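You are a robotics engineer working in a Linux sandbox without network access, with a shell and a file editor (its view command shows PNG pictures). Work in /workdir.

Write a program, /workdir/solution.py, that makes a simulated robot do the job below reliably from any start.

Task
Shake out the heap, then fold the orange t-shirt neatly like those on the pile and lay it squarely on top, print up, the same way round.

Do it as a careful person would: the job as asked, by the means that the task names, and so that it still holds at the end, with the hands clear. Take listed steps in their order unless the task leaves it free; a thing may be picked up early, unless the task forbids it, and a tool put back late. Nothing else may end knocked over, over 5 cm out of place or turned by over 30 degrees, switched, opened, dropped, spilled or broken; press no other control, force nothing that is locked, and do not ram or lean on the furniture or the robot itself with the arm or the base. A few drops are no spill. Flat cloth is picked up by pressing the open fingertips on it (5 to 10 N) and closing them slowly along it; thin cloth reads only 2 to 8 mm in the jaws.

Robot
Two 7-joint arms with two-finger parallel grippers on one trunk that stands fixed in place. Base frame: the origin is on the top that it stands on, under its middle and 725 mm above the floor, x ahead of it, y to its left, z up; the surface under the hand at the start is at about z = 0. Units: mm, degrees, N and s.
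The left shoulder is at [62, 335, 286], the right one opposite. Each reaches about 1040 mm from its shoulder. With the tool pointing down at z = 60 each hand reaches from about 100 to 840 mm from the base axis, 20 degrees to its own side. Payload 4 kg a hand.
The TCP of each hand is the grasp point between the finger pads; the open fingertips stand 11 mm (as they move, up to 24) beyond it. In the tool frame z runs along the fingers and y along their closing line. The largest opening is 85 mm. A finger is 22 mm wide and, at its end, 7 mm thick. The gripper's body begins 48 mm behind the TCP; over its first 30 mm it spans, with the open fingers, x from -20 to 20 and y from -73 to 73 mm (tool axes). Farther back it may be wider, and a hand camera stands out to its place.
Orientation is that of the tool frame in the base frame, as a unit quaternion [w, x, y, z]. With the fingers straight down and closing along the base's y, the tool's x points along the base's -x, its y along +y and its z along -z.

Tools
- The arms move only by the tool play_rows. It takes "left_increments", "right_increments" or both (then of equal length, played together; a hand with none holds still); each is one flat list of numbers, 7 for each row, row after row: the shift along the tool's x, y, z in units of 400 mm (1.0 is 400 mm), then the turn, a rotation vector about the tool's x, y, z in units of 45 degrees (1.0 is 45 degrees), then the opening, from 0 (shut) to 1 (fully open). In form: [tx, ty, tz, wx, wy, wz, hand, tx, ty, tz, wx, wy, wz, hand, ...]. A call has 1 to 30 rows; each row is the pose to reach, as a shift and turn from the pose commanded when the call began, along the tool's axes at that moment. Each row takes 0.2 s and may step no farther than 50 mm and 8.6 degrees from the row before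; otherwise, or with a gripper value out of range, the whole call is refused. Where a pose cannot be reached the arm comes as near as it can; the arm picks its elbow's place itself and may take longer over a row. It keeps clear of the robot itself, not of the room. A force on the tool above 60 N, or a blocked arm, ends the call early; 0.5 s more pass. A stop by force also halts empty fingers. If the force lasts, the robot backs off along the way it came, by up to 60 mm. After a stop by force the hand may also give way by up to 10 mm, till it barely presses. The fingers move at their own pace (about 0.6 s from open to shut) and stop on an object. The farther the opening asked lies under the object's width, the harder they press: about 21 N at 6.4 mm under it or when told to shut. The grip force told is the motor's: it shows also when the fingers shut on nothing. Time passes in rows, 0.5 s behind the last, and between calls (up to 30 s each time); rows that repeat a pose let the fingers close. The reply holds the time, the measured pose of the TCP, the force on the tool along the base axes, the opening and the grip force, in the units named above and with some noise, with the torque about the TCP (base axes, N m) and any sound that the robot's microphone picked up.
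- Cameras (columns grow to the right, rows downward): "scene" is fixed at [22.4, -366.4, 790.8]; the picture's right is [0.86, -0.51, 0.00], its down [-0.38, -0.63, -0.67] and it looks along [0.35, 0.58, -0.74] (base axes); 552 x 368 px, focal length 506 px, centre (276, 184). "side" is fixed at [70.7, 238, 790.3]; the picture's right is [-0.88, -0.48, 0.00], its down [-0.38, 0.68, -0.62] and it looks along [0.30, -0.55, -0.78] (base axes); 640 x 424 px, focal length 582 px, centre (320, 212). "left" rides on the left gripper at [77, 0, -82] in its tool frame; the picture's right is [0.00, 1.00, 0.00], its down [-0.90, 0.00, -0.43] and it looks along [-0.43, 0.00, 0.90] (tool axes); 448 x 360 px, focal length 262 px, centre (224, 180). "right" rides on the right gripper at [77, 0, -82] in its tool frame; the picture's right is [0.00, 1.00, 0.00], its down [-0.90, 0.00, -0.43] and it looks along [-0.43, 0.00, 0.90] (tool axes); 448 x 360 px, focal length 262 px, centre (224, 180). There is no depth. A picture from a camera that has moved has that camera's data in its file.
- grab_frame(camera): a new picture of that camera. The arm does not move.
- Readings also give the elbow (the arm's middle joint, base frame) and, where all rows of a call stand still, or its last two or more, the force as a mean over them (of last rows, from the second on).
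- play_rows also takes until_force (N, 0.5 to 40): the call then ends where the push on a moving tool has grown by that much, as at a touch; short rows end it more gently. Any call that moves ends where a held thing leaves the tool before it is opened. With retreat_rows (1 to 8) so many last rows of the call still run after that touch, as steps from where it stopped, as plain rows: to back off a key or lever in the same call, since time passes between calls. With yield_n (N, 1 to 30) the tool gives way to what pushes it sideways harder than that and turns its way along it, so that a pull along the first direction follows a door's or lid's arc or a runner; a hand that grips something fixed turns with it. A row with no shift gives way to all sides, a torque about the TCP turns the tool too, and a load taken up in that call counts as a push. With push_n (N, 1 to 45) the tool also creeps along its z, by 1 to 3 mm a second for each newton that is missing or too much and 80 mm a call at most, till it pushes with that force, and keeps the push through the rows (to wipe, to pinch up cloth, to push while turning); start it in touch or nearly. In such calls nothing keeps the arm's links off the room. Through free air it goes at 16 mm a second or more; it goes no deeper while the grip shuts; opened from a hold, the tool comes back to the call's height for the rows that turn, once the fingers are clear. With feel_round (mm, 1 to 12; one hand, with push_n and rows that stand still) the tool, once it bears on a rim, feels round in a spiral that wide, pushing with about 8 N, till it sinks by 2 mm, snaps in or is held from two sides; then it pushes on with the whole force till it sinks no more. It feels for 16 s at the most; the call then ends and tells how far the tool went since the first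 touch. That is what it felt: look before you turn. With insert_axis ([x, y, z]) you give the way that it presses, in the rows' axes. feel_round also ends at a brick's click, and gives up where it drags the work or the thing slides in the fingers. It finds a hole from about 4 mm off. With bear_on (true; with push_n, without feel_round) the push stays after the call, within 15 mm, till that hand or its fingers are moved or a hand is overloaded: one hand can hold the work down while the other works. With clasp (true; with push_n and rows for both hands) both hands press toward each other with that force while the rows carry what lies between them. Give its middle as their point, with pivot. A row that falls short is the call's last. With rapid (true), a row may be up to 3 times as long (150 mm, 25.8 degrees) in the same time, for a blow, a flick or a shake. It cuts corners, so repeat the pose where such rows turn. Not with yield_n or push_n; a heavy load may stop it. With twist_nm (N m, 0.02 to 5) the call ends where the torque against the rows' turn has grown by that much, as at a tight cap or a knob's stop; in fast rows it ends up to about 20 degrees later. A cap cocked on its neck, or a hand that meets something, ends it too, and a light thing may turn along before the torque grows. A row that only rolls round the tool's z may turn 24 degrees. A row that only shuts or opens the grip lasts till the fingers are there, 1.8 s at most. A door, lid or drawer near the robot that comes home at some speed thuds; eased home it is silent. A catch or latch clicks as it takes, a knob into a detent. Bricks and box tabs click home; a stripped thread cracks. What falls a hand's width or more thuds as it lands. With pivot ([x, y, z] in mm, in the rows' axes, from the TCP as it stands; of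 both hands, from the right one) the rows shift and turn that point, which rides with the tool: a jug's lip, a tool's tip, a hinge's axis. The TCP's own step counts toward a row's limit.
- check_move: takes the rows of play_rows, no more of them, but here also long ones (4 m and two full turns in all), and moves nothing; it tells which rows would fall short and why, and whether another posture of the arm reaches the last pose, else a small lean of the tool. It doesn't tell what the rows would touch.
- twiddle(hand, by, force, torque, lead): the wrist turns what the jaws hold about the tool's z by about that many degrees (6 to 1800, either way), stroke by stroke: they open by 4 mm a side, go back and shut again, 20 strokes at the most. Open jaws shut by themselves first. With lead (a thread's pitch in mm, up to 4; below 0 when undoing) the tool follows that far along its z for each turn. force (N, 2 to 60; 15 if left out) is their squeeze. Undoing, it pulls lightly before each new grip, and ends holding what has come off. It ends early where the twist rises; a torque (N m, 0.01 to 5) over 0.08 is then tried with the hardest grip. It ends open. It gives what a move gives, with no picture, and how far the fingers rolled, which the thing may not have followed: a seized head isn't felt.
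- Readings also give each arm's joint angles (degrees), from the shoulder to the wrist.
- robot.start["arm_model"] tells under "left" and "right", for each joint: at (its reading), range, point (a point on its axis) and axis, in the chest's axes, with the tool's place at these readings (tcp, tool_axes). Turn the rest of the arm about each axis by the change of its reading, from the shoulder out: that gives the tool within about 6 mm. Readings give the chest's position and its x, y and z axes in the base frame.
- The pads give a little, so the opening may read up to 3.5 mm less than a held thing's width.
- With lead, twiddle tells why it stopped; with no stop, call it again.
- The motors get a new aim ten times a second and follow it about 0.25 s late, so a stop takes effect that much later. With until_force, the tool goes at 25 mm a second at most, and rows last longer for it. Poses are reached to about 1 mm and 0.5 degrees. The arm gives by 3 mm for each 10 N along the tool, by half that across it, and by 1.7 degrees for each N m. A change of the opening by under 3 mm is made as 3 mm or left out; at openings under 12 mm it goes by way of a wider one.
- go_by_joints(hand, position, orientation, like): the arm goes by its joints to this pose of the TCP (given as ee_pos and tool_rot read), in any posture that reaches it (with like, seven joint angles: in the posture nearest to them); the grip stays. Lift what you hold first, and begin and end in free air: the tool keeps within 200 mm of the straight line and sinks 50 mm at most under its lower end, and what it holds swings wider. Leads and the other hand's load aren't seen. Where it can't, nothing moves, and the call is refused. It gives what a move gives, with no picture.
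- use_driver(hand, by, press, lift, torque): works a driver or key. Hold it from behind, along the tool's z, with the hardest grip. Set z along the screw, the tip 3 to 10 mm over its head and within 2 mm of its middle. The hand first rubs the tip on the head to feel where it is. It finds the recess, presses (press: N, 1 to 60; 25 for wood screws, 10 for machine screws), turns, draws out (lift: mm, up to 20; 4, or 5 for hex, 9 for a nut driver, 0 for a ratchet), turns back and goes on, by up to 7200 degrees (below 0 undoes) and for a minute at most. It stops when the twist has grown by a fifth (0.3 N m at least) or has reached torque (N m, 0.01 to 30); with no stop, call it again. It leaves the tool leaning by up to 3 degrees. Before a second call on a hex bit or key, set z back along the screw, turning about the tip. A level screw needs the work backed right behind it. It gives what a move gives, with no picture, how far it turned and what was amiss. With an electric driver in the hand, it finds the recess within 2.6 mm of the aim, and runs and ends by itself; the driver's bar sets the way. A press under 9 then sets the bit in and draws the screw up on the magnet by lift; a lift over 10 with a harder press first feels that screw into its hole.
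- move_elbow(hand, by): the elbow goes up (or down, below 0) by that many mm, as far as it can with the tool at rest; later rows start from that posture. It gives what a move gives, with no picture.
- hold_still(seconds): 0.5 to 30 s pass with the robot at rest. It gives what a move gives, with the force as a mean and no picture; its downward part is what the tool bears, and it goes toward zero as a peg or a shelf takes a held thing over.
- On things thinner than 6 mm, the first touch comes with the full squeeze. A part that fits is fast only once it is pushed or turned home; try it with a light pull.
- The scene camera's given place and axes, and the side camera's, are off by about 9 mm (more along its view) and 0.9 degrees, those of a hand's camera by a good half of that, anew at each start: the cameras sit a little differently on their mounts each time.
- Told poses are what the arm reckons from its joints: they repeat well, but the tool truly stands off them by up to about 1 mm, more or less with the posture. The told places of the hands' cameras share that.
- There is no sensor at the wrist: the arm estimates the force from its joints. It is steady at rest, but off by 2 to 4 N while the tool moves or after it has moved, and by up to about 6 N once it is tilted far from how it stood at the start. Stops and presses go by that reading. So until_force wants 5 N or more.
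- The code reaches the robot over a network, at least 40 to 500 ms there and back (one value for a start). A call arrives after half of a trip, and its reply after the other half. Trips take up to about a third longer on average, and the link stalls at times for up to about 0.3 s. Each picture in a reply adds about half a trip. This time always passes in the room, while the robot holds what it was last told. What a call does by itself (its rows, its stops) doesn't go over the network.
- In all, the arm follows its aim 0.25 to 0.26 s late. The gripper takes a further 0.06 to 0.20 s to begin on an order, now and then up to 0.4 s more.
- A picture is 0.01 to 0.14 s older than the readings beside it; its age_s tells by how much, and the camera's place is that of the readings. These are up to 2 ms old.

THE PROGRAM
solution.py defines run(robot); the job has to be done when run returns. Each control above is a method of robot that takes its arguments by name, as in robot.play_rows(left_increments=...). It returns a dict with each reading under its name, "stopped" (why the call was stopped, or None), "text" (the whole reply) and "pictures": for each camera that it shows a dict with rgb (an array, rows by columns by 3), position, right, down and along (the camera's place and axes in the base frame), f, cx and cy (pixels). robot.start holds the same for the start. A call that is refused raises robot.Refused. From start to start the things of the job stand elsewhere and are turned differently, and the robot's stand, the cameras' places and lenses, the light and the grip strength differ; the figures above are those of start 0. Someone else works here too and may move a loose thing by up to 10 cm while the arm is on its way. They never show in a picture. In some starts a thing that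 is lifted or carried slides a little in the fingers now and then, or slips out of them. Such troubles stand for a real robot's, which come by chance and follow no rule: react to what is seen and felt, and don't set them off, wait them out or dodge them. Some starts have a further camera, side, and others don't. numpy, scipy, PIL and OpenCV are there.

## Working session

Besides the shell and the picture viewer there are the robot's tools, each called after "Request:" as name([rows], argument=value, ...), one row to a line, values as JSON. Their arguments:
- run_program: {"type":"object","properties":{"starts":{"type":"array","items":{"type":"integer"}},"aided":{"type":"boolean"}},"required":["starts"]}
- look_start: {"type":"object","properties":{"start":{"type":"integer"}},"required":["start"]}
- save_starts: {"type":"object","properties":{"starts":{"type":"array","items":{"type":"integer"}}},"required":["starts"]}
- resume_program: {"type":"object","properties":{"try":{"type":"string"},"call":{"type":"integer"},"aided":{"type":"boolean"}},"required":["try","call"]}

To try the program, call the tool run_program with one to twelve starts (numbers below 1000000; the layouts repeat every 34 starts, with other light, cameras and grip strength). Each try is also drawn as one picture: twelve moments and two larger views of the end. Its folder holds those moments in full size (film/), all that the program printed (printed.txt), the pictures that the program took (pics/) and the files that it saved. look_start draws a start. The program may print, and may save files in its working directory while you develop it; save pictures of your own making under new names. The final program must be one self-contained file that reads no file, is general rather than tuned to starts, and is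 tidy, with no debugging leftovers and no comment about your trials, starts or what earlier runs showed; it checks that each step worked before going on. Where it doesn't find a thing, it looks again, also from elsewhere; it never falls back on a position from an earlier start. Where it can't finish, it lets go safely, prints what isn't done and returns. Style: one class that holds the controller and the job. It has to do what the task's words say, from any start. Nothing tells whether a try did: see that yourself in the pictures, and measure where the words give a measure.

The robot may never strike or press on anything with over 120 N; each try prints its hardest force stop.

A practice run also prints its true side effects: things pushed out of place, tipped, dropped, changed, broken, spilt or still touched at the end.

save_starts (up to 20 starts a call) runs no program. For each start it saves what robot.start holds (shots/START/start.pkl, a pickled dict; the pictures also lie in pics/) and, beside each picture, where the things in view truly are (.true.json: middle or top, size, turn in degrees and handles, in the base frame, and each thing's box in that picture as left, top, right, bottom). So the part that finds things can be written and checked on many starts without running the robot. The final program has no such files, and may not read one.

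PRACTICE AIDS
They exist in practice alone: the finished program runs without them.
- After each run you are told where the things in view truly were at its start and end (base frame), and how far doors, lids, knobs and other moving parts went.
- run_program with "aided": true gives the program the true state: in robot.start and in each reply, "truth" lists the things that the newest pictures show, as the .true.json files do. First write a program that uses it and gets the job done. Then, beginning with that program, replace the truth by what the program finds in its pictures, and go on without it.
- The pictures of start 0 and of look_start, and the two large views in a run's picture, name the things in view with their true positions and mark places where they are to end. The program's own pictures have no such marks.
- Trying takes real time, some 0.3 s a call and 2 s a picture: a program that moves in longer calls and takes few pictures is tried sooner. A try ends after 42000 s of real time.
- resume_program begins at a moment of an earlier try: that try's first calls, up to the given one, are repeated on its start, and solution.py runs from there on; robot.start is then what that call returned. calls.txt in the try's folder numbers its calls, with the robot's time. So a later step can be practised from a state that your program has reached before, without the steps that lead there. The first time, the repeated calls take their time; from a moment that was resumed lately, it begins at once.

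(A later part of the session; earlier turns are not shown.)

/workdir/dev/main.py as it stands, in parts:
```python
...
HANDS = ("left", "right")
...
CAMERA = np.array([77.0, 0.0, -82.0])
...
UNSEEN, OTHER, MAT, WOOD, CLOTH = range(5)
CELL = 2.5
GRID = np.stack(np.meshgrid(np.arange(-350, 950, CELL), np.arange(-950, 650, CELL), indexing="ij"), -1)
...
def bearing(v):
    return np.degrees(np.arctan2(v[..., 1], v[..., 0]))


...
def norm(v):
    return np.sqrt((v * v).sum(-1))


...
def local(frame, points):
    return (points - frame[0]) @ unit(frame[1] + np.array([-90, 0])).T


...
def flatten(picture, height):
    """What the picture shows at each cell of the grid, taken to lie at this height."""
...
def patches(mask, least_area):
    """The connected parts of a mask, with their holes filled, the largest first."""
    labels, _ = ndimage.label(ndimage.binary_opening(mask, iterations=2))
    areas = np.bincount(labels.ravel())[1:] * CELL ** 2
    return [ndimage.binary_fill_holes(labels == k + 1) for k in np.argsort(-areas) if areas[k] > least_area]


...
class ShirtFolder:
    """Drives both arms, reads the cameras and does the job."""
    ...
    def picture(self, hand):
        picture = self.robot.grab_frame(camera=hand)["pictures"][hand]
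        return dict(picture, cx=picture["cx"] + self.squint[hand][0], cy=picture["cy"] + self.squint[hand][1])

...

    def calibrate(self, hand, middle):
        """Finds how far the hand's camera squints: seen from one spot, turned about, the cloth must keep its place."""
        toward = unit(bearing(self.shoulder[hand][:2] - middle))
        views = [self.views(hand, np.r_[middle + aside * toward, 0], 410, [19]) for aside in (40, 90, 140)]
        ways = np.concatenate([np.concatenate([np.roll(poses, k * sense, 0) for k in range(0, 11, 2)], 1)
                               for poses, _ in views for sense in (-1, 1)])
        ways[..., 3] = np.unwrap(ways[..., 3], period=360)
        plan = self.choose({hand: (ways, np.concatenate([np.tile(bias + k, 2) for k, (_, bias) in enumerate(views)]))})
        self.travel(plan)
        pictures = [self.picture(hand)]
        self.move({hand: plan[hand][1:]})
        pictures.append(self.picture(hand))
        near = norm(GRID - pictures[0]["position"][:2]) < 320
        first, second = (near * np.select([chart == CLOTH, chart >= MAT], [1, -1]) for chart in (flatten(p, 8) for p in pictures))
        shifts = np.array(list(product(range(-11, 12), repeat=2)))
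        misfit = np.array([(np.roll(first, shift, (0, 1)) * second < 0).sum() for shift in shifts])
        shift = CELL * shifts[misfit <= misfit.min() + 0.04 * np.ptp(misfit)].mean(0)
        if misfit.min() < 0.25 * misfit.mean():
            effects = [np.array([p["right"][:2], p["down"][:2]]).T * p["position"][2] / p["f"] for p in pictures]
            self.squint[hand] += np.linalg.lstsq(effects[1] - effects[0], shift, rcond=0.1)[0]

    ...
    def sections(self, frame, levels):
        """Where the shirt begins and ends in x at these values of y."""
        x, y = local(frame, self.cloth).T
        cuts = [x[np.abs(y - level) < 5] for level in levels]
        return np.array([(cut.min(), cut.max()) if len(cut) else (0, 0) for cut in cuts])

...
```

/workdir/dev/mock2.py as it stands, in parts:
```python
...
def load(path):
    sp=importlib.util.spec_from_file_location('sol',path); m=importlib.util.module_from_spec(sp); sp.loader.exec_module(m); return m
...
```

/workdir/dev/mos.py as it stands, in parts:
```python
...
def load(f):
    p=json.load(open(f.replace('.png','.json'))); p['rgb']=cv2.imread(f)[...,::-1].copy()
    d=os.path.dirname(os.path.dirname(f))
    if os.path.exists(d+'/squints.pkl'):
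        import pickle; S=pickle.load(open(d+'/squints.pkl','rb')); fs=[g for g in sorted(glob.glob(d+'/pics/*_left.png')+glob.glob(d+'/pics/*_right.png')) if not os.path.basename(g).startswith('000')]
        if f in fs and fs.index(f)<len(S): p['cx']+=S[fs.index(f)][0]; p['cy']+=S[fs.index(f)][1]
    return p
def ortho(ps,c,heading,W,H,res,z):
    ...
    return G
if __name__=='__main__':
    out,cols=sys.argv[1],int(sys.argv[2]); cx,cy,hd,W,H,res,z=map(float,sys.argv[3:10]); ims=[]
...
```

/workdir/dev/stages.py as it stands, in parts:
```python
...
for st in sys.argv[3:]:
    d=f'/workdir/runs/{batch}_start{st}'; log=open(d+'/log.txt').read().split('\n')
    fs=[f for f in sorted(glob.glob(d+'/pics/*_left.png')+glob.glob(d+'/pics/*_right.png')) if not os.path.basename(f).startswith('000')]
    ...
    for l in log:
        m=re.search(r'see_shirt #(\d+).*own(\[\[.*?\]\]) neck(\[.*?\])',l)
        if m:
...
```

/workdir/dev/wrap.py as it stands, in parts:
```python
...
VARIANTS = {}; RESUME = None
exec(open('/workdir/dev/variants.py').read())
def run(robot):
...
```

View /tmp/a.png

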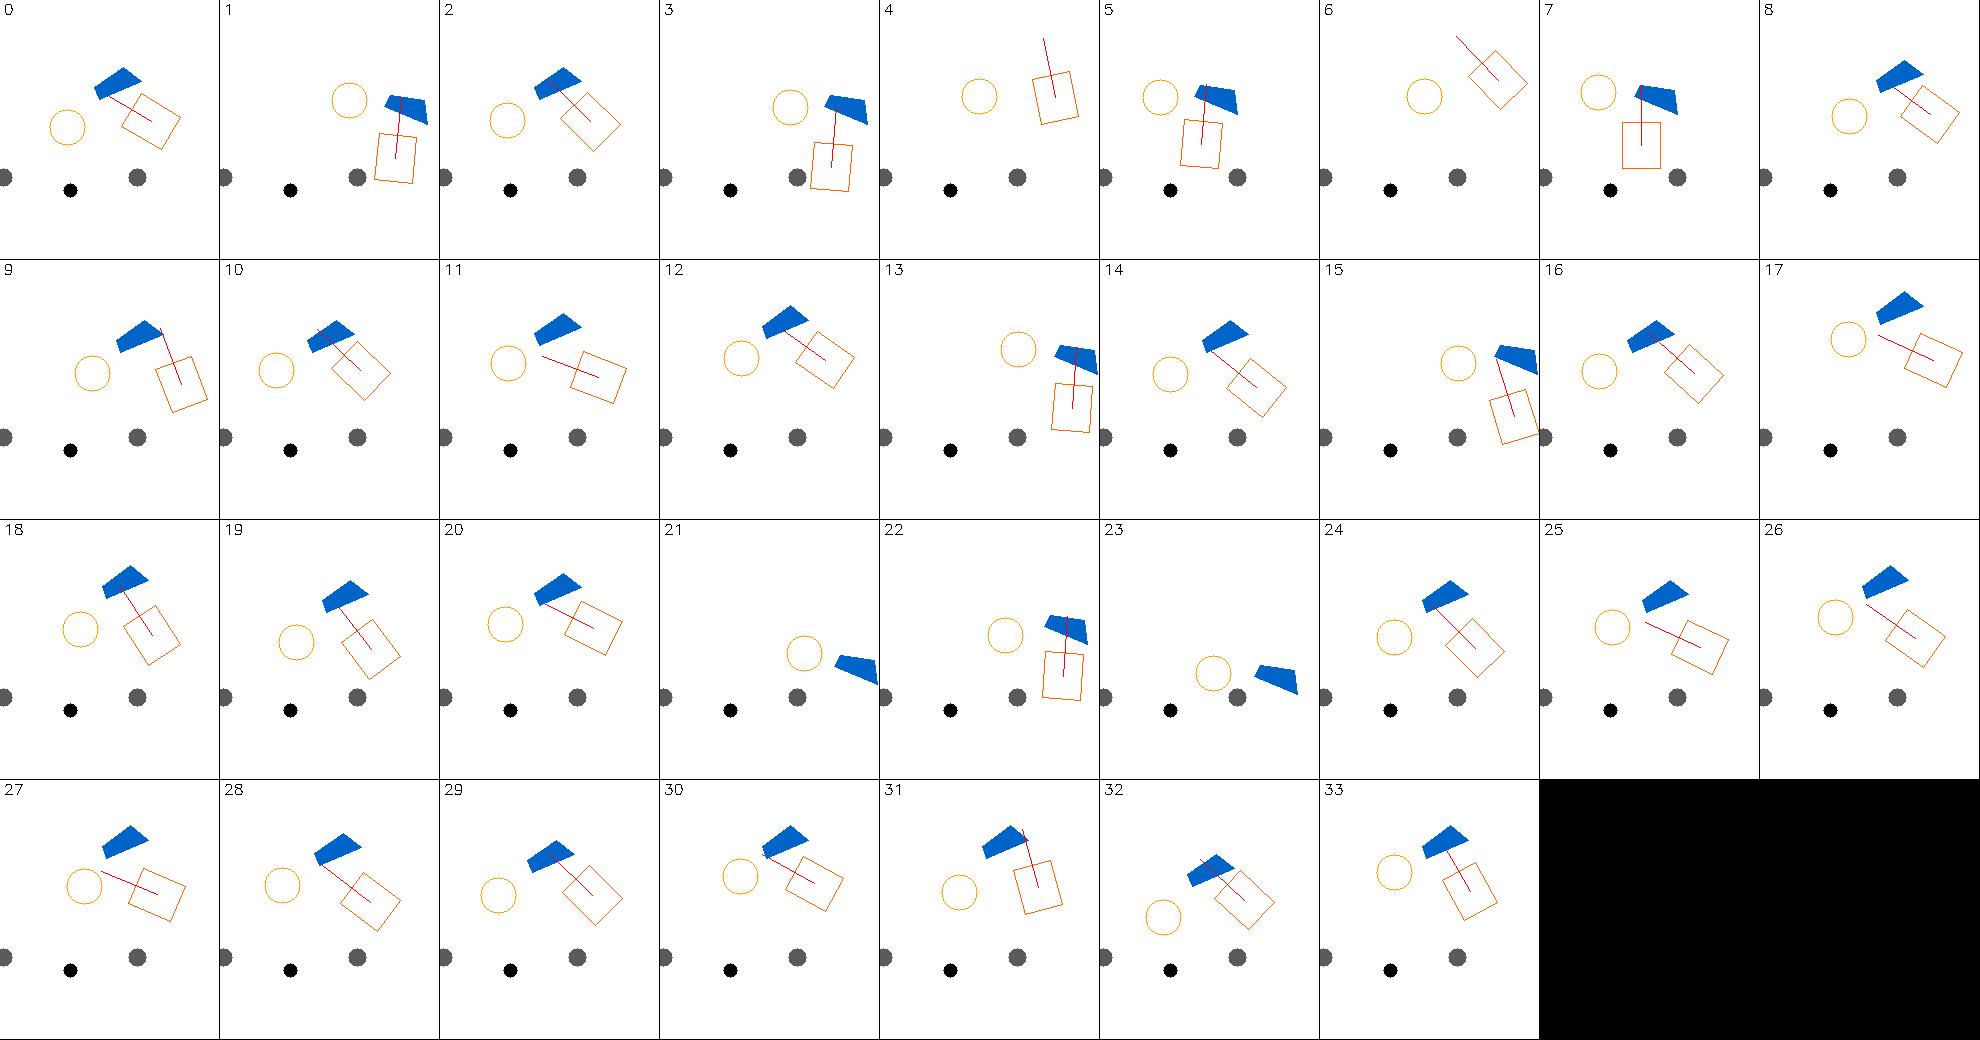

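```bash
cd /workdir; grep -h "pinch" runs/013_start8/log.txt runs/013_start12/log.txt | cut -c1-200; echo; grep -H "pinch (False" runs/01[23]*/log.txt | cut -c6-200; python3 - <<'E'
import pickle,numpy as np,glob,re
for st,ks in (('8',None),):
    calls=pickle.load(open(f'runs/013_start{st}/calls.pkl','rb'))
    for i,(n,k,r) in enumerate(calls):
        if 'push_n' in k:
            p=calls[i-1][2]
            for h in ('left','right'):
                if h+'_increments' in k: print(i,h,'before',p[h+'_ee_pos'],p[h+'_wrist_force'],p[h+'_grip_width'],'after',r[h+'_ee_pos'],r[h+'_wrist_force'],r[h+'_grip_width'])
    print(r['text'][:10], [c[2]['text'] for c in calls if 'push_n' in c[1]][-1][:900])
E
ls runs/013_start8/pics/*.png | tail -22
```

```text
[ 634  64.6] pinch (True, 'want', 0, [(4.2, 29), (4.9, 27)], {'l': ([251, -58], 'l3p0', 45), 'r': ([479, -149], 'l-6p0', 4)}, 12)
[1784 137.0] pinch (True, 'want', 0, [(1.9, 27), (2.3, 26)], {'r': ([519, -59], 'l-3p1', 27), 'l': ([313, 132], 'l-3p15', 21)}, 31)
[2411 185.0] pinch (True, 'want', 0, [(1.5, 28), (1.9, 27)], {'r': ([426, -284], 'l-3p0', 29), 'l': ([138, -298], 'l-3p25', 27)}, 43)
[2801 217.7] pinch (False, 'want', 0, [(0.0, 27), (2.3, 27)], {'r': ([482, 37], 'l-3p10', 30), 'l': ([206, 174], 'l-2p10', 18)}, 54)
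[2995 236.5] pinch (False, 'want', 0, [(0.0, 28), (2.7, 26)], {'r': ([480, 31], 'l-3p2', 30), 'l': ([206, 175], 'l-3p10', 19)}, 61)
[3179 253.7] pinch (False, 'want', 0, [(0.0, 27), (3.0, 26)], {'r': ([480, 29], 'l-3p0', 29), 'l': ([210, 177], 'l-3p9', 18)}, 68)
[3333 271.1] pinch (False, 'want', 0, [(0.0, 28), (2.7, 28)], {'r': ([480, 29], 'l-3p0', 29), 'l': ([211, 182], 'l-2p9', 17)}, 75)
[ 701  49.8] pinch (True, 'want', 0, [(4.3, 28), (5.3, 26)], {'l': ([348, 5], 'l0p0', 10), 'r': ([565, -127], 'l-1p0', 21)}, 11)
[1919 118.7] pinch (True, 'want', 0, [(6.8, 26), (1.2, 29)], {'r': ([394, -213], 'l-3p0', 21), 'l': ([594, -22], 'l-3p0', 15)}, 27)
[2557 151.2] pinch (True, 'want', 0, [(2.5, 28), (1.9, 29)], {'r': ([453, -226], 'l-3p6', 30), 'l': ([146, -190], 'l-3p3', 27)}, 36)
[2998 184.2] pinch (False, 'want', 0, [(4.0, 28), (0.0, 26)], {'r': ([572, 76], 'l-3p0', 30), 'l': ([284, 206], 'l-3p1', 30)}, 47)
[3234 201.7] pinch (False, 'want', 0, [(3.1, 28), (0.0, 26)], {'r': ([572, 78], 'l-3p0', 30), 'l': ([299, 189], 'l-3p1', 30)}, 53)
[3456 220.1] pinch (False, 'want', 0, [(3.7, 28), (0.0, 26)], {'r': ([569, 70], 'l-3p0', 30), 'l': ([293, 190], 'l-3p1', 30)}, 60)
[3561 235.4] pinch (True, 'want', 0, [(3.7, 28), (2.8, 27)], {'r': ([568, 72], 'l-3p0', 30), 'l': ([303, 185], 'l-3p1', 30)}, 67)
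[3904 266.5] pinch (True, 'want', 0, [(7.1, 28), (2.5, 30)], {'r': ([511, -166], 'l-9p6', 13), 'l': ([566, -29], 'l-9p0', 2)}, 78)
[4364 301.5] pinch (True, 'want', 0, [(7.8, 32), (7.8, 34)], {'r': ([311, -83], 'l-10p5', 27), 'l': ([371, 77], 'l-10p1', 34)}, 90)

012_start10/log.txt:[2837 151.9] pinch (False, 'want', 0, [(3.0, 27), (0.0, 28)], {'r': ([503, -163], 'l-3p0', 14), 'l': ([526, 124], 'l-3p1', 11)}, 36)
012_start10/log.txt:[3071 172.0] pinch (False, 'want', 0, [(0.8, 27), (0.0, 29)], {'r': ([482, -160], 'l-3p0', 13), 'l': ([521, 127], 'l-3p0', 6)}, 42)
012_start10/log.txt:[4376 272.2] pinch (False, 'want', 0, [(0.0, 30), (1.5, 27)], {'r': ([476, 160], 'l-3p0', 30), 'l': ([187, 233], 'l-3p24', 30)}, 72)
012_start10/log.txt:[4576 293.0] pinch (False, 'want', 0, [(0.0, 29), (2.3, 27)], {'r': ([477, 157], 'l-3p0', 30), 'l': ([190, 235], 'l-3p23', 30)}, 80)
012_start10/log.txt:[5191 358.2] pinch (False, 'want', 16, [(0.0, 26), (1.9, 28)], {'l': ([92, 108], 'l-7p6', 28), 'r': ([92, -69], 'l-7p3', 30)}, 102)
012_start30/log.txt:[3879 230.7] pinch (False, 'want', 0, [(0.0, 30), (2.2, 30)], {'l': ([131, 72], 'l-4p0', 18), 'r': ([104, -93], 'l-5p4', 30)}, 65)
012_start30/log.txt:[4173 261.9] pinch (False, 'want', 0, [(0.0, 30), (2.9, 30)], {'l': ([146, 78], 'l-5p0', 22), 'r': ([129, -97], 'l-4p4', 30)}, 77)
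012_start33/log.txt:[3229 160.2] pinch (False, 'want', 0, [(2.0, 27), (0.0, 29)], {'l': ([442, 45], 'l-6p0', 11), 'r': ([383, -274], 'l-6p0', 21)}, 38)
012_start33/log.txt:[3410 178.0] pinch (False, 'want', 0, [(2.3, 27), (0.0, 27)], {'l': ([429, 49], 'l-6p0', 11), 'r': ([386, -248], 'l-6p0', 23)}, 45)
012_start9/log.txt:[3729 202.2] pinch (False, 'want', 26, [(0.0, 112), (0.0, 76)], {'r': ([427, -309], 'l-3p1', 30), 'l': ([104, -326], 'l-3p35', 22)}, 41)
012_start9/log.txt:[4583 247.4] pinch (False, 'want', 22, [(0.0, 68), (0.0, 51)], {'r': ([426, -308], 'l-3p3', 30), 'l': ([107, -325], 'l-3p35', 19)}, 53)
012_start9/log.txt:[5308 289.7] pinch (False, 'want', 23, [(0.0, 62), (0.0, 49)], {'r': ([427, -306], 'l-3p4', 30), 'l': ([107, -325], 'l-1p31', 30)}, 65)
012_start9/log.txt:[5752 330.3] pinch (False, 'want', 20, [(0.0, 58), (0.0, 50)], {'r': ([427, -306], 'l-3p1', 30), 'l': ([110, -325], 'l-1p31', 30)}, 78)
013_start10/log.txt:[3404 285.1] pinch (False, 'want', 0, None, {'r': ([531, 30], 'l-9p21', 17), 'l': ([483, 153], 'l-9p12', 26)}, 71)
013_start10/log.txt:[3470 307.0] pinch (False, 'want', 0, None, {'r': ([529, 27], 'l-9p17', 14), 'l': ([479, 153], 'l-9p9', 25)}, 79)
013_start12/log.txt:[2998 184.2] pinch (False, 'want', 0, [(4.0, 28), (0.0, 26)], {'r': ([572, 76], 'l-3p0', 30), 'l': ([284, 206], 'l-3p1', 30)}, 47)
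013_start12/log.txt:[3234 201.7] pinch (False, 'want', 0, [(3.1, 28), (0.0, 26)], {'r': ([572, 78], 'l-3p0', 30), 'l': ([299, 189], 'l-3p1', 30)}, 53)
013_start12/log.txt:[3456 220.1] pinch (False, 'want', 0, [(3.7, 28), (0.0, 26)], {'r': ([569, 70], 'l-3p0', 30), 'l': ([293, 190], 'l-3p1', 30)}, 60)
013_start13/log.txt:[3448 224.9] pinch (False, 'want', 2, None, {'r': ([518, 146], 'l-7p0', 36), 'l': ([381, 230], 'l-9p4', 21)}, 59)
013_start13/log.txt:[4172 315.9] pinch (False, 'want', 1, [(7.6, 33), (0.0, 27)], {'r': ([434, -37], 'l-10p23', 25), 'l': ([281, 37], 'l-10p20', 34)}, 88)
013_start26/log.txt:[3444 250.7] pinch (False, 'want', 0, [(0.0, 28), (3.6, 28)], {'l': ([163, 77], 'l-5p0', 15), 'r': ([129, -94], 'l-7p2', 25)}, 64)
013_start30/log.txt:[3164 235.5] pinch (False, 'want', 23, [(0.0, 47), (0.0, 65)], {'r': ([162, 103], 'l-8p5', 38), 'l': ([98, -53], 'l-11p35', 3)}, 64)
013_start31/log.txt:[2603 169.5] pinch (False, 'want', 0, [(2.3, 28), (0.0, 27)], {'r': ([449, -258], 'l-3p0', 30), 'l': ([143, -269], 'l-3p23', 31)}, 44)
013_start8/log.txt:[2801 217.7] pinch (False, 'want', 0, [(0.0, 27), (2.3, 27)], {'r': ([482, 37], 'l-3p10', 30), 'l': ([206, 174], 'l-2p10', 18)}, 54)
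013_start8/log.txt:[2995 236.5] pinch (False, 'want', 0, [(0.0, 28), (2.7, 26)], {'r': ([480, 31], 'l-3p2', 30), 'l': ([206, 175], 'l-3p10', 19)}, 61)
013_start8/log.txt:[3179 253.7] pinch (False, 'want', 0, [(0.0, 27), (3.0, 26)], {'r': ([480, 29], 'l-3p0', 29), 'l': ([210, 177], 'l-3p9', 18)}, 68)
013_start8/log.txt:[3333 271.1] pinch (False, 'want', 0, [(0.0, 28), (2.7, 28)], {'r': ([480, 29], 'l-3p0', 29), 'l': ([211, 182], 'l-2p9', 17)}, 75)
11 left before [274.8, -66.6, 32.7] [-0.4, -0.2, 1.0] 43.7 after [277.0, -70.2, 28.7] [-3.9, -0.7, 7.9] 4.2
11 right before [458.8, -140.4, 33.2] [1.0, 0.8, 1.1] 44.5 after [456.5, -137.7, 27.3] [2.1, 0.9, 6.3] 4.9
30 left before [313.5, 122.6, 33.3] [0.4, -0.6, 2.7] 42.2 after [297.1, 107.9, 27.4] [3.3, 1.1, 6.5] 1.9
30 right before [514.0, -64.1, 34.5] [-0.2, 0.7, 1.1] 41.4 after [500.8, -78.1, 26.2] [2.2, 1.2, 5.6] 2.3
42 left before [148.7, -295.9, 31.0] [1.3, -0.7, 3.1] 36.1 after [148.9, -278.8, 27.6] [-0.3, -3.5, 5.3] 1.5
42 right before [427.9, -280.8, 34.2] [0.6, -0.8, 0.3] 36.9 after [431.8, -262.6, 26.7] [-0.5, -1.4, 6.8] 1.9
52 left before [209.3, 169.4, 33.7] [-0.9, -1.3, 1.9] 36.5 after [204.8, 152.1, 27.2] [0.6, 1.9, 9.0] 0.0
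52 right before [476.9, 33.7, 33.3] [0.8, -1.2, 1.1] 35.7 after [476.4, 18.2, 27.3] [0.2, 1.7, 6.6] 2.3
59 left before [208.5, 167.8, 33.4] [-0.4, -2.0, 2.6] 39.5 after [204.4, 147.6, 27.7] [-0.3, 0.4, 3.6] 0.0
59 right before [477.7, 25.4, 34.1] [1.1, -0.7, 0.7] 39.9 after [476.1, 7.4, 26.5] [0.7, 2.7, 5.7] 2.7
66 left before [212.4, 168.7, 33.9] [1.2, 0.1, 1.4] 44.5 after [207.6, 146.5, 27.2] [0.2, 2.0, 5.6] 0.0
66 right before [478.7, 21.3, 34.5] [0.5, -1.4, 0.8] 44.1 after [474.8, 0.2, 26.3] [0.8, 2.3, 6.3] 3.0
73 left before [212.7, 171.9, 34.0] [0.2, 0.1, 2.2] 48.3 after [208.0, 148.1, 27.7] [-0.1, -0.2, 2.0] 0.0
73 right before [477.8, 19.1, 34.9] [0.7, 0.4, 1.6] 48.3 after [474.1, -3.1, 28.4] [0.2, 1.8, 5.4] 2.7
time: 275. time: 268.1
left_ee_pos: [208.0, 148.1, 27.7]
left_tool_rot: [-0.08, 0.08, 0.994, -0.011]
left_wrist_force: [-0.1, -0.2, 2.0]
left_mean force: [-0.24, 0.11, 1.7]
left_torque: [0.05, 0.07, 0.04]
left_grip_width: 0.0
left_finger_force: 31.9
left_joint angles: [33.2, 32.4, -11.5, 139.6, -2.2, 14.9, 148.1]
left_elbow: [251.0, 211.9, 641.9]
right_ee_pos: [474.1, -3.1, 28.4]
right_tool_rot: [-0.002, 0.088, 0.996, -0.024]
right_wrist_force: [0.2, 1.8, 5.4]
right_mean force: [0.21, 1.59, 4.82]
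right_torque: [-0.05, 0.19, -0.01]
right_grip_width: 2.7
right_finger_force: 39.9
right_joint angles: [34.7, 49.6, -7.8, 86.0, 10.5, 47.3, 122.8]
right_elbow: [325.8, -152.1, 559.1]
left joints allow a turn about the tool's z of: [110.0, -360.0]
right joints allow a turn about the tool's z of: [350.0, -90.0]
chest position: [-0.2, -0.1, 286.0]
chest axes: [[1.0, 0.0, 0.0001], [0.0, 1.0, 0.0], [-0.0001, 0.0
runs/013_start8/pics/050_left.png
runs/013_start8/pics/051_right.png
runs/013_start8/pics/058_right.png
runs/013_start8/pics/059_left.png
runs/013_start8/pics/070_left.png
runs/013_start8/pics/071_right.png
runs/013_start8/pics/078_right.png
runs/013_start8/pics/079_left.png
runs/013_start8/pics/087_left.png
runs/013_start8/pics/089_right.png
runs/013_start8/pics/095_right.png
runs/013_start8/pics/096_left.png
runs/013_start8/pics/103_left.png
runs/013_start8/pics/104_right.png
runs/013_start8/pics/107_right.png
runs/013_start8/pics/108_left.png
runs/013_start8/pics/115_left.png
runs/013_start8/pics/116_right.png
runs/013_start8/pics/125_left.png
runs/013_start8/pics/126_right.png
runs/013_start8/pics/135_left.png
runs/013_start8/pics/136_right.png
```

```bash
cd /workdir; cat > dev/pinches.py <<'E'
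# pinches.py out batch [ok|bad] starts : the view before each pinch, with the fingertips' places
import sys,glob,pickle,os,cv2,numpy as np,json
sys.path.insert(0,'/workdir/dev')
from mos import load,ortho
from main import *
out,batch,kind=sys.argv[1:4]; ims=[]
for st in sys.argv[4:] or [d.split('start')[1] for d in sorted(glob.glob(f'/workdir/runs/{batch}_start*'))]:
    d=f'/workdir/runs/{batch}_start{st}'; calls=pickle.load(open(d+'/calls.pkl','rb'))
    P={h:[load(f) for f in sorted(glob.glob(d+f'/pics/*_{h}.png'))] for h in HANDS}
    for i,(n,k,r) in enumerate(calls):
        if 'push_n' not in k: continue
        p=calls[i-1][2]
        for h in HANDS:
            if h+'_increments' not in k: continue
            w=r[h+'_grip_width']
            if kind=='bad' and w>1.3 or kind=='ok' and w<=1.3: continue
            tcp=np.array(p[h+'_ee_pos']); A=Rotation.from_quat(np.roll(p[h+'_tool_rot'],-1)).as_matrix()
            if tcp[2]>50: continue
            want=tcp-45*A[:,2]+A@CAMERA; pic=min(P[h],key=lambda q:norm(np.array(q['position'])-want))
            c=tcp+23*A[:,2]; slide=np.array(r[h+'_ee_pos'][:2])-tcp[:2]; y=A[:2,1]*np.sign(A[:2,1]@slide); hd=bearing(y)
            im=ortho([pic],c[:2],hd,120,130,0.6,5); o=p[h+'_grip_width']/2
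            for s in (1,-1): cv2.rectangle(im,(int((60-11)/.6),int((65-s*o)/.6)),(int((60+11)/.6),int((65-s*(o+7))/.6)),(0,255,255),1)
            cv2.putText(im,f'{st}:{i}{h[0]} {w}',(3,14),0,.5,(255,255,255),1); ims.append(im)
n=min(9,len(ims))
while len(ims)%n: ims.append(ims[0]*0)
cv2.imwrite(out,np.vstack([np.hstack(ims[i:i+n]) for i in range(0,len(ims),n)])[...,::-1],[cv2.IMWRITE_JPEG_QUALITY,85])
E
python3 dev/pinches.py /tmp/a.jpg 013 bad; python3 dev/pinches.py /tmp/b.jpg 013 ok 31 8 27
```

```text
(no output)
```

View /tmp/a.jpg

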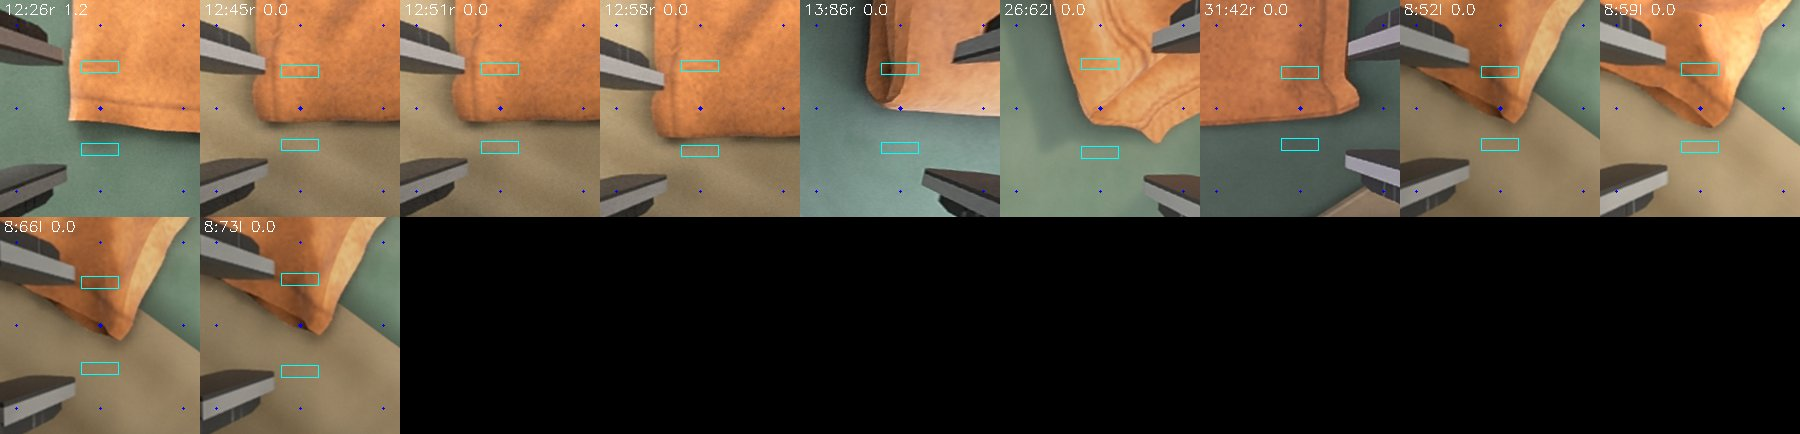

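View /tmp/b.jpg

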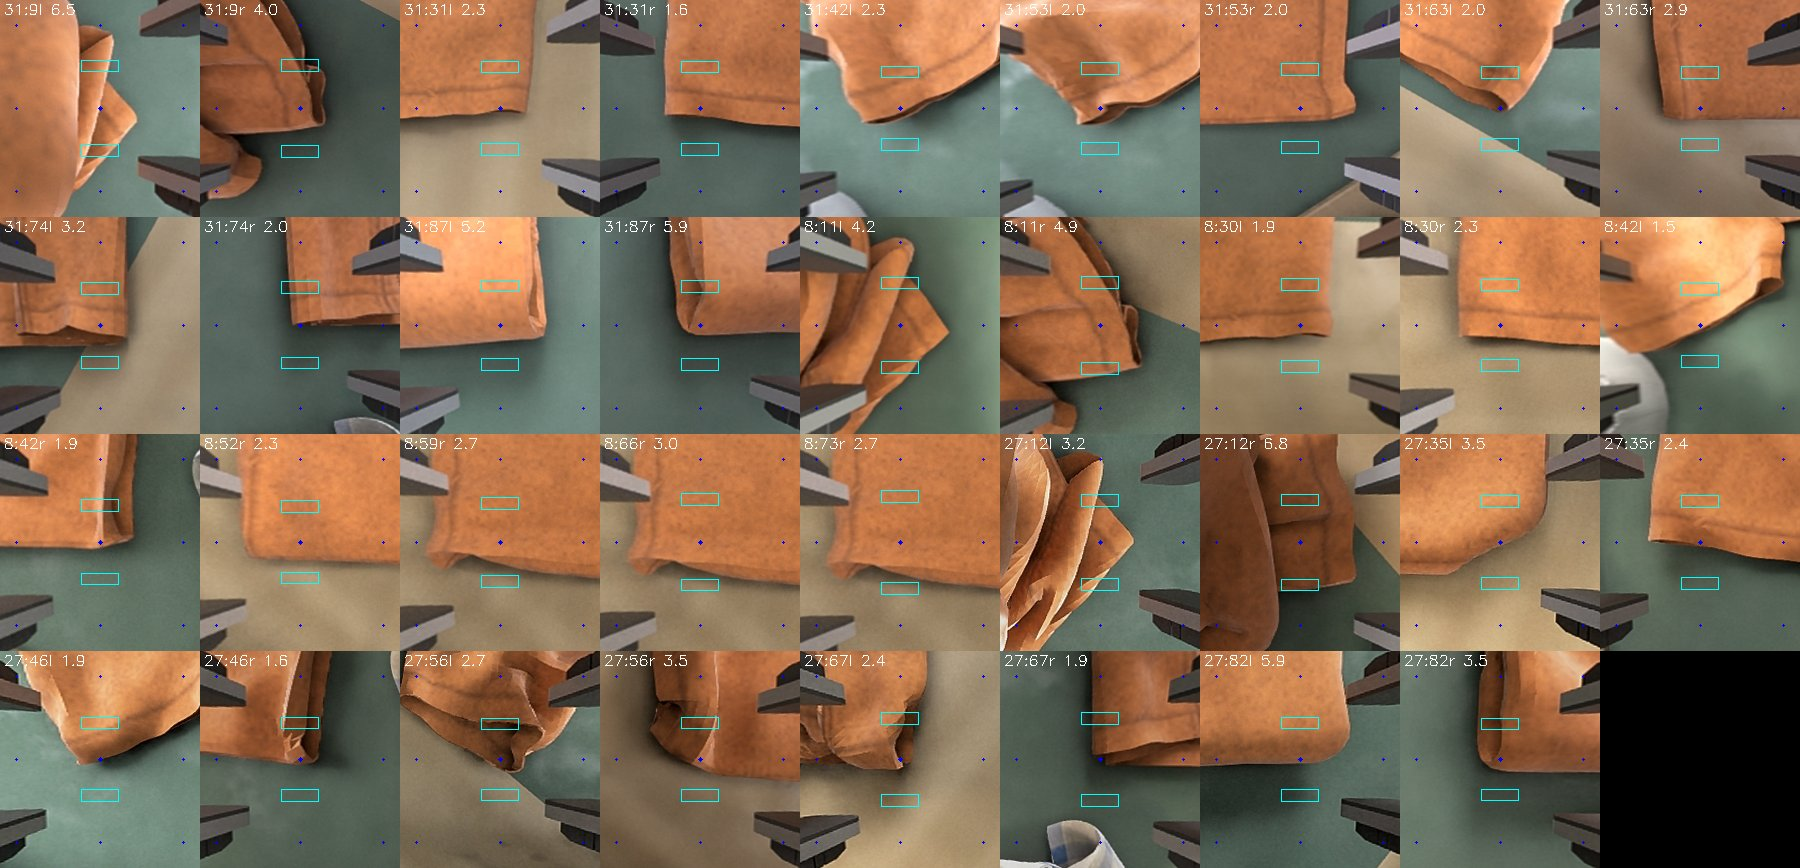

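```bash
cd /workdir; cat > /tmp/t.py <<'E'
import sys,glob,os,re; sys.path.insert(0,'dev')
from main import *
from mos import load,ortho
import json
ims=[]
for d in sorted(glob.glob('runs/013_start*')):
    log=open(d+'/log.txt').read(); fs=[f for f in sorted(glob.glob(d+'/pics/*_left.png')+glob.glob(d+'/pics/*_right.png')) if not os.path.basename(f).startswith('000')]
    k=int(re.findall(r'see_shirt #(\d+)',log[log.index('calibrate'):])[0]); out=[]
    for a in (k-6,k-4):
        pictures=[load(f) for f in fs[a:a+2]]
        near = norm(GRID - pictures[0]["position"][:2]) < 320
        first, second = (near * np.select([chart == CLOTH, chart >= MAT], [1, -1]) for chart in (flatten(p, 8) for p in pictures))
        shifts = np.array(list(product(range(-14, 15), repeat=2)))
        misfit = np.array([(np.roll(first, shift, (0, 1)) * second < 0).sum() for shift in shifts])
        shift = CELL * shifts[misfit <= misfit.min() + 0.04 * np.ptp(misfit)].mean(0)
        m11=misfit[np.abs(shifts).max(1)<12]
        out.append((fs[a][-9:-4],shift.round(),m11.min(),round(m11.min()/m11.mean(),2)))
        if m11.min()/m11.mean()>.25: ims.append(np.dstack([first*100+128,np.roll(second,-shifts[misfit.argmin()],(0,1))*100+128,first*0+128]).astype('u1')[100:420,200:520][::-1,::-1])
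    print(d[-7:],out)
p=[load(f) for f in sorted(glob.glob('runs/013_start33/pics/*_right.png'))][3]
ims.append(ortho([p],(399,-407),30,320,320,1,48)[...,::-1]); ch=flatten(p,48); i=np.round((np.array([399,-407])-GRID[0,0])/CELL).astype(int)
ims.append(cv2.resize(np.array([(0,0,0),(128,128,128),(0,160,0),(80,160,200),(0,100,255)],'u1')[ch[i[0]-80:i[0]+80,i[1]-80:i[1]+80]][::-1,::-1],(320,320),interpolation=0))
cv2.imwrite('/tmp/a.png',np.hstack(ims))
E
python3 /tmp/t.py
```

```text
start10 [('_left', array([  6., -19.]), np.int64(510), np.float64(0.16)), ('right', array([ 0., 12.]), np.int64(338), np.float64(0.11))]
start12 [('_left', array([-8., -4.]), np.int64(269), np.float64(0.1)), ('right', array([0., 4.]), np.int64(276), np.float64(0.13))]
start13 [('_left', array([ 4., -2.]), np.int64(557), np.float64(0.23)), ('right', array([ 15., -11.]), np.int64(4440), np.float64(0.79))]
start17 [('_left', array([-2.,  6.]), np.int64(305), np.float64(0.13)), ('right', array([-2., -1.]), np.int64(566), np.float64(0.24))]
start26 [('_left', array([-8., -1.]), np.int64(202), np.float64(0.08)), ('right', array([ 3., 15.]), np.int64(250), np.float64(0.1))]
start27 [('_left', array([4., 6.]), np.int64(234), np.float64(0.08)), ('right', array([ 0., -8.]), np.int64(283), np.float64(0.08))]
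start30 [('_left', array([-2., -8.]), np.int64(144), np.float64(0.06)), ('right', array([ 3., -8.]), np.int64(1479), np.float64(0.39))]
start31 [('_left', array([12., -8.]), np.int64(217), np.float64(0.07)), ('right', array([ 2., 18.]), np.int64(277), np.float64(0.1))]
start33 [('_left', array([6., 6.]), np.int64(339), np.float64(0.13)), ('right', array([  2., -18.]), np.int64(2060), np.float64(0.39))]
_start4 [('_left', array([ -8., -11.]), np.int64(407), np.float64(0.15)), ('right', array([-12.,   6.]), np.int64(434), np.float64(0.16))]
_start6 [('_left', array([10.,  2.]), np.int64(263), np.float64(0.1)), ('right', array([2., 1.]), np.int64(442), np.float64(0.19))]
_start8 [('_left', array([8., 0.]), np.int64(229), np.float64(0.09)), ('right', array([-9.,  2.]), np.int64(330), np.float64(0.12))]
```

View /tmp/a.png

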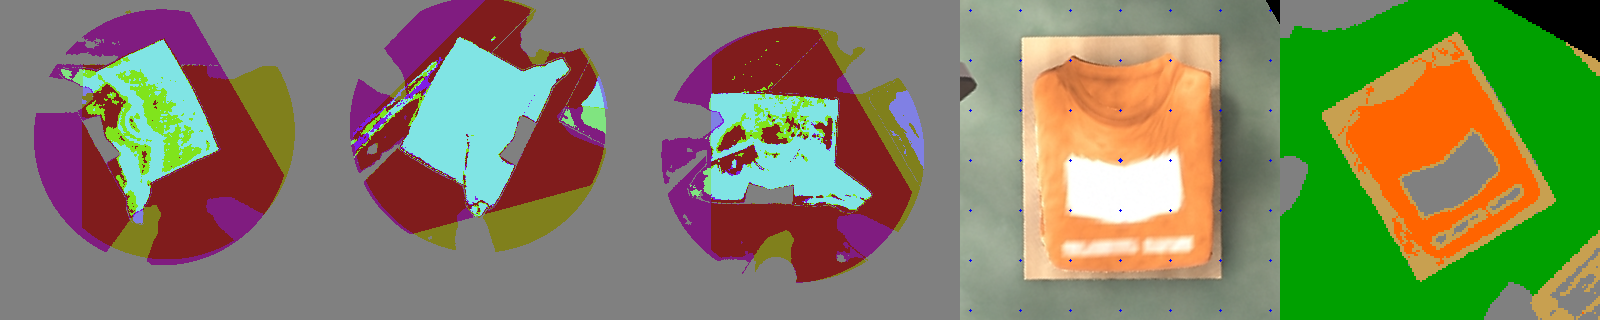

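```bash
cd /workdir; cat > dev/pv.py <<'E'
import sys,glob,os,re,json; sys.path.insert(0,'dev')
from main import *
from mos import load,ortho
def piles():
    for d in sorted(glob.glob('runs/00[6-9]_start*')+glob.glob('runs/01[2-9]_start*')):
        if not os.path.exists(d+'/log.txt'): continue
        m=re.search(r"study_pile .*'T', \(\[(.*?), (.*?), .*?\], (.*?)\)",open(d+'/log.txt').read())
        if not m: continue
        c=np.array([float(m[1]),float(m[2])]); hd=float(m[3])
        fs=[f for f in sorted(glob.glob(d+'/pics/*_left.png')+glob.glob(d+'/pics/*_right.png')) if not os.path.basename(f).startswith('000')]
        yield d[5:],load(fs[3]),c,hd
def warp(picture,height,image):
    ray = np.dstack([GRID, np.full(GRID.shape[:2], height)]) - picture["position"]
    scale = picture["f"] / np.maximum(ray @ picture["along"], 1.0)
    column = ray @ picture["right"] * scale + picture["cx"] - 0.5
    row = ray @ picture["down"] * scale + picture["cy"] - 0.5
    return cv2.remap(image, column.astype(np.float32), row.astype(np.float32), cv2.INTER_NEAREST)
if __name__=='__main__':
  R=[]
  for name,p,c,hd in piles():
    chart=flatten(p,48); out=[]
    sat=warp(p,48,cv2.cvtColor(cv2.GaussianBlur(p['rgb'],(0,0),0.9),cv2.COLOR_RGB2HSV)[...,1])
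    found=patches(ndimage.binary_closing(chart==CLOTH,iterations=2),12000)
    if not found: print(name,'none'); continue
    patch=min(found,key=lambda q:norm(GRID[q].mean(0)-c)); core=ndimage.binary_erosion(patch,iterations=6)&(chart==CLOTH)
    second=patches(ndimage.binary_closing(patch&(sat>0.85*np.percentile(sat[core],25)),iterations=1),12000)[0]
    for q in (patch,second):
        centre,size,angle=cv2.minAreaRect(GRID[q].astype('f4')); out+=[*np.sort(size),*local((c,hd),np.array(centre)),(angle-hd+45)%90-45]
    R.append(out); print(name,np.round(out).astype(int))
  R=np.array(R); print(np.median(R,0).round(1),R.std(0).round(1))
E
python3 dev/pv.py
```

```text
008_start0 [177 214  -4   1   1 175 211  -4   2   0]
008_start10 [179 213  -3  -8   0 176 211  -3  -8  -1]
008_start14 [183 235  -1   6  -1 178 216   0   0   1]
008_start19 [177 215  -7  -2   0 177 213  -7  -2   1]
008_start21 [181 224 -16  18  -1 178 211 -14  27   2]
008_start23 [182 225   3  15  -1 177 217   3  19  -1]
008_start3 [176 215  -1   3   1 174 201  -2   8  -1]
008_start32 [177 212   2  -5   1 172 210   2  -4   2]
008_start5 [174 211  -4  -6   1 173 211  -4  -6   0]
008_start7 [180 217  -3  -3  -1 179 216  -4  -3  -1]
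008_start8 [180 217  -4  -4   1 179 215  -4  -4   0]
009_start0 [178 214  -3   2   1 175 213  -2   2   1]
009_start10 [179 213  -3  -8   0 175 214  -1  -7   2]
009_start14 [191 223  -5   0  -1 177 217   0   0   0]
009_start19 [177 213  -8  -2   1 176 213  -7  -2   1]
009_start21 [179 223 -15  17   0 177 210 -14  24   1]
009_start3 [175 214  -2   3   0 175 204  -3   7  -1]
009_start32 [178 213   2  -6   0 173 211   2  -5   1]
009_start4 [176 212  -2  -9   1 174 210  -1  -8   1]
009_start5 [175 214  -3  -5   0 174 213  -3  -5   0]
009_start6 [177 214  -9 -13  -2 176 215 -10 -13  -1]
009_start8 [181 217  -5  -3   0 179 216  -4  -2   1]
009_start9 [184 229   6  -1   1 181 224   6   0  -1]
012_start10 [179 214  -3  -7   1 177 212  -3  -7   0]
012_start12 [172 208  -3   0   0 171 206  -3   0   0]
012_start17 [171 207   3  -1   1 169 206   3   0   1]
012_start26 [173 209   4  -8   0 172 206   5  -6   0]
012_start27 [180 218  -3  -3   0 180 217  -3  -2   0]
012_start30 [180 217   4   1   1 176 213   4   0   0]
012_start31 [175 210   4 -10   1 172 210   5  -9   1]
012_start33 [188 236   5  13  -2 177 219  10   5   0]
012_start4 [176 212  -2  -8   0 174 211  -1  -7   1]
012_start6 [179 215  -8 -13  -1 179 215  -8 -12   0]
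012_start8 [180 217  -4  -2   2 180 214  -5  -3  -1]
012_start9 [184 227   6  -1   0 182 224   7   0  -1]
013_start10 [179 214  -4  -8   0 175 211  -3  -7   0]
013_start12 [173 207  -3  -1   0 171 206  -2   0  -1]
013_start13 [172 210  11   1   1 174 205  10   3  -1]
013_start17 [171 206   3  -1   1 169 205   3  -1   1]
013_start26 [173 208   4  -7   0 172 206   5  -6   0]
013_start27 [181 218  -3  -2   0 181 217  -4  -3  -1]
013_start30 [180 216   3   1   0 177 216   4   2   1]
013_start31 [174 212   4  -9   1 172 211   4  -9   1]
013_start33 [188 227   3   7   0 177 215  10   4   2]
013_start4 [176 212  -2  -9   1 174 210  -1  -8   1]
013_start6 [179 213  -8 -13  -2 177 214  -9 -12  -1]
013_start8 [181 216  -5  -4   1 178 215  -4  -3   1]
[ 1.785e+02  2.139e+02 -2.700e+00 -2.400e+00  4.000e-01  1.760e+02
  2.129e+02 -2.000e+00 -2.400e+00  2.000e-01] [4.3 6.7 5.2 7.1 0.9 3.  4.7 5.6 8.  0.9]
```

```bash
cd /workdir; cat > dev/fl.py <<'E'
import sys,glob,os,re,json; sys.path.insert(0,'dev')
from main import *
for d in sorted(sum([glob.glob(f'runs/{b}_start*') for b in sys.argv[1:]],[])):
    log=open(d+'/log.txt').read()
    for m in re.finditer(r'see_shirt #(\d+)[^\n]*open([\d.]+)[^\n]*\n[^\n]*find_hem [^\n]*, (\d+)\]\n[^\n]*align \[\[\[(.*?), (.*?)\], (.*?)\], (.*?)\]\n[^\n]*lies_flat (\w+)',log):
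        job=ShirtFolder.__new__(ShirtFolder); job.cloth=np.load(f'{d}/cloth{m[1]}.npy'); frame=(np.array([float(m[4]),float(m[5])]),float(m[6])); length=float(m[7])
        cuts=job.sections(frame,length*np.array([0.1,0.3,0.5,0.68,0.75,0.82])); x,y=local(frame,job.cloth).T
        hem=[y[np.abs(x-at)<8].min(initial=100) for at in 189*np.linspace(-0.7,0.7,7)]
        print(d[5:],m[1],m[2],m[8],'half',m[3],'L',length,(-cuts[:,0]).round().astype(int),cuts[:,1].round().astype(int),np.round(hem).astype(int))
E
python3 dev/fl.py 012 013
```

```text
012_start10 14 0.9 False half 166 L 429.0 [176 166 155 192 203 212] [157 170 185 219 223 181] [-4 -2  8 13 -5 -8 -5]
012_start10 26 0.85 True half 162 L 427.0 [166 163 157 166 171 172] [154 165 178 212 214 176] [-1 12 13  7 -3 -9 -6]
012_start12 14 0.86 False half 163 L 404.0 [173 164 150 191 203 212] [155 164 214 211 207 166] [  1   5   4   5 -10 -11   0]
012_start12 18 0.88 False half 165 L 403.0 [170 161 156 206 221 223] [158 171 192 216 216 189] [-15   1   3   4  -6  -6   0]
012_start12 22 0.9 False half 165 L 408.0 [172 165 159 192 224 210] [157 165 210 217 217 195] [-4  1  2  4 -7 -6  0]
012_start12 26 0.88 False half 166 L 403.0 [174 166 159 196 196 195] [157 167 197 224 210 190] [-5 -2 -1  2 -7 -5  0]
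012_start12 28 0.89 False half 165 L 405.0 [174 165 156 197 209 214] [156 168 219 218 216 182] [-1  0  0  3 -8 -9 -4]
012_start12 30 0.89 False half 166 L 405.0 [179 165 151 183 193 202] [152 166 223 223 219 179] [-3  1  3  7 -5 -7 -6]
012_start17 14 0.95 True half 160 L 420.0 [163 159 153 206 220 214] [157 162 173 221 219 209] [-1 -3 -5 -7 -4 -1  0]
012_start26 14 0.95 True half 164 L 423.0 [164 164 163 177 183 188] [164 167 169 239 250 220] [ 0 -2 -1 -4 -1 -8 -7]
012_start27 14 0.89 False half 167 L 408.0 [178 166 152 187 200 217] [155 168 203 237 230 192] [ 0 -5 -6 -3  0 -3 18]
012_start27 18 0.86 False half 172 L 385.0 [194 169 149 164 173 179] [149 176 223 229 210 182] [  6   2  -4  -4  -6 -12   5]
012_start27 22 0.85 False half 172 L 381.0 [198 173 151 168 177 183] [145 172 222 220 201 175] [ 3 -1 -4 -5 -6 -7 15]
012_start27 26 0.84 False half 176 L 375.0 [202 177 152 160 171 176] [146 208 226 218 197 174] [  4   0  -5  -4  -3 -11  16]
012_start27 28 0.78 False half 178 L 410.0 [173 181 177 151 135 133] [176 178 175 177 157 133] [ 14  22  54  37  20   3 -14]
012_start27 30 0.92 False half 167 L 402.0 [184 167 152 198 214 221] [151 162 244 220 210 186] [-8 -9 -4 -2 -1  1  1]
012_start30 14 0.95 True half 161 L 439.0 [162 161 159 200 201 190] [157 160 163 209 203 194] [ 5  3  0  0 -8 -8 -6]
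012_start31 14 0.95 False half 160 L 414.0 [155 164 168 209 215 203] [162 160 154 194 205 219] [-12  -7  -4  -2   2   7   9]
012_start31 18 0.96 False half 160 L 413.0 [152 163 171 214 220 200] [165 163 156 196 208 219] [-12  -5  -2  -2  -1   3   5]
012_start31 22 0.95 False half 160 L 416.0 [154 164 171 217 221 205] [163 162 155 185 194 191] [-11  -6  -4  -1   2   7   9]
012_start31 26 0.92 False half 159 L 412.0 [151 163 170 219 218 198] [160 161 154 187 183 177] [-10  -7  -5  -1   0   4   9]
012_start31 28 0.93 False half 159 L 413.0 [151 164 185 219 219 199] [167 162 152 174 174 172] [-15  -5  -3  -2   2   6  10]
012_start31 30 0.93 False half 158 L 413.0 [152 160 169 210 214 198] [158 161 156 194 195 192] [-8 -6 -4 -3  1  6  8]
012_start33 14 0.96 True half 158 L 441.0 [157 156 168 202 197 208] [158 162 204 239 236 209] [ 4  2 -2 -5 -4 -6 -7]
012_start4 14 0.92 False half 157 L 434.0 [154 159 164 193 197 193] [159 161 160 191 197 191] [-7 -7 -2  1 -3 -5 -2]
012_start4 18 0.96 False half 159 L 430.0 [159 162 164 234 251 219] [160 160 160 201 201 201] [-4 -7 -5 -4 -4  1 -2]
012_start4 22 0.92 True half 159 L 427.0 [161 161 161 186 197 206] [158 161 162 203 206 207] [ 3 -3 -5 -5 -5 -5 -5]
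012_start6 18 0.92 True half 164 L 423.0 [164 163 168 212 214 195] [162 167 167 180 181 180] [-4 -3 -3 -4 -1 -5 -5]
012_start8 14 0.98 True half 159 L 441.0 [162 157 157 209 222 216] [156 162 165 238 247 207] [ 0 -3 -7 -8 -5 -5 -4]
012_start9 14 0.96 True half 163 L 432.0 [168 165 160 214 226 230] [159 164 169 257 236 203] [ -2  -1  -4  -1  -4  -4 -12]
013_start10 18 0.97 True half 162 L 421.0 [167 163 160 218 230 231] [160 164 171 245 231 201] [-1 -3 -3 -6 -6 -4 -1]
013_start12 18 0.92 True half 161 L 431.0 [160 160 158 221 238 207] [162 161 160 171 177 182] [ 3  0 -1 -3 -5 -9 -8]
013_start13 18 0.93 True half 154 L 425.0 [152 154 159 184 198 209] [151 158 171 250 244 185] [10  6  2 -2 -6 -8 -8]
013_start17 18 0.91 False half 160 L 429.0 [160 160 162 176 180 185] [159 159 163 176 176 174] [16 -1 -4 -7 -5 -5 -1]
013_start17 30 0.92 False half 161 L 400.0 [149 163 213 260 226 196] [171 165 156 202 212 222] [-4 -4 -6 -4 -4  2 -3]
013_start17 38 0.94 True half 164 L 415.0 [158 166 171 256 245 209] [168 163 158 175 182 184] [-1 -6 -5 -7 -5 -2  0]
013_start26 18 0.96 True half 160 L 426.0 [161 160 159 180 189 194] [160 162 164 233 248 222] [ 0 -1 -4 -7 -3 -8 -5]
013_start27 18 0.97 True half 162 L 428.0 [168 163 157 210 223 227] [156 161 173 250 235 194] [ 3 -3 -9 -9 -2  0 -2]
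013_start30 20 0.91 True half 160 L 427.0 [161 161 163 193 197 197] [160 161 161 184 195 203] [-1 -3 -5 -7 -2 -3  2]
013_start31 18 0.99 True half 161 L 436.0 [159 163 167 245 251 195] [162 160 161 216 231 225] [-4 -5 -5 -4  0 -5 -3]
013_start33 18 0.97 False half 155 L 431.0 [156 154 153 221 238 202] [155 157 160 220 229 200] [-1 -1 -6 -6 -7  3  9]
013_start33 30 0.93 False half 155 L 430.0 [159 155 149 172 168 166] [150 159 167 219 230 194] [  8   1  -2  -7 -11  -2  -6]
013_start33 38 0.92 False half 162 L 422.0 [162 165 162 192 194 194] [161 162 165 189 200 207] [-2 -3 -5 -5 -6  1  3]
013_start33 48 0.95 False half 161 L 423.0 [157 166 164 196 201 202] [160 161 163 203 221 218] [-1 -4 -5 -5 -5 -1  1]
013_start4 18 0.96 True half 159 L 427.0 [161 163 162 196 202 199] [155 164 166 235 244 208] [ 1 -8 -3 -5 -5 -3  4]
013_start6 22 0.97 True half 161 L 430.0 [155 165 170 251 263 206] [164 162 159 203 222 228] [-7 -6 -4 -5 -3 -1  6]
013_start8 18 0.97 True half 161 L 435.0 [163 161 159 221 241 228] [159 162 167 236 247 206] [ 1 -3 -6 -2 -5 -6 -2]
```

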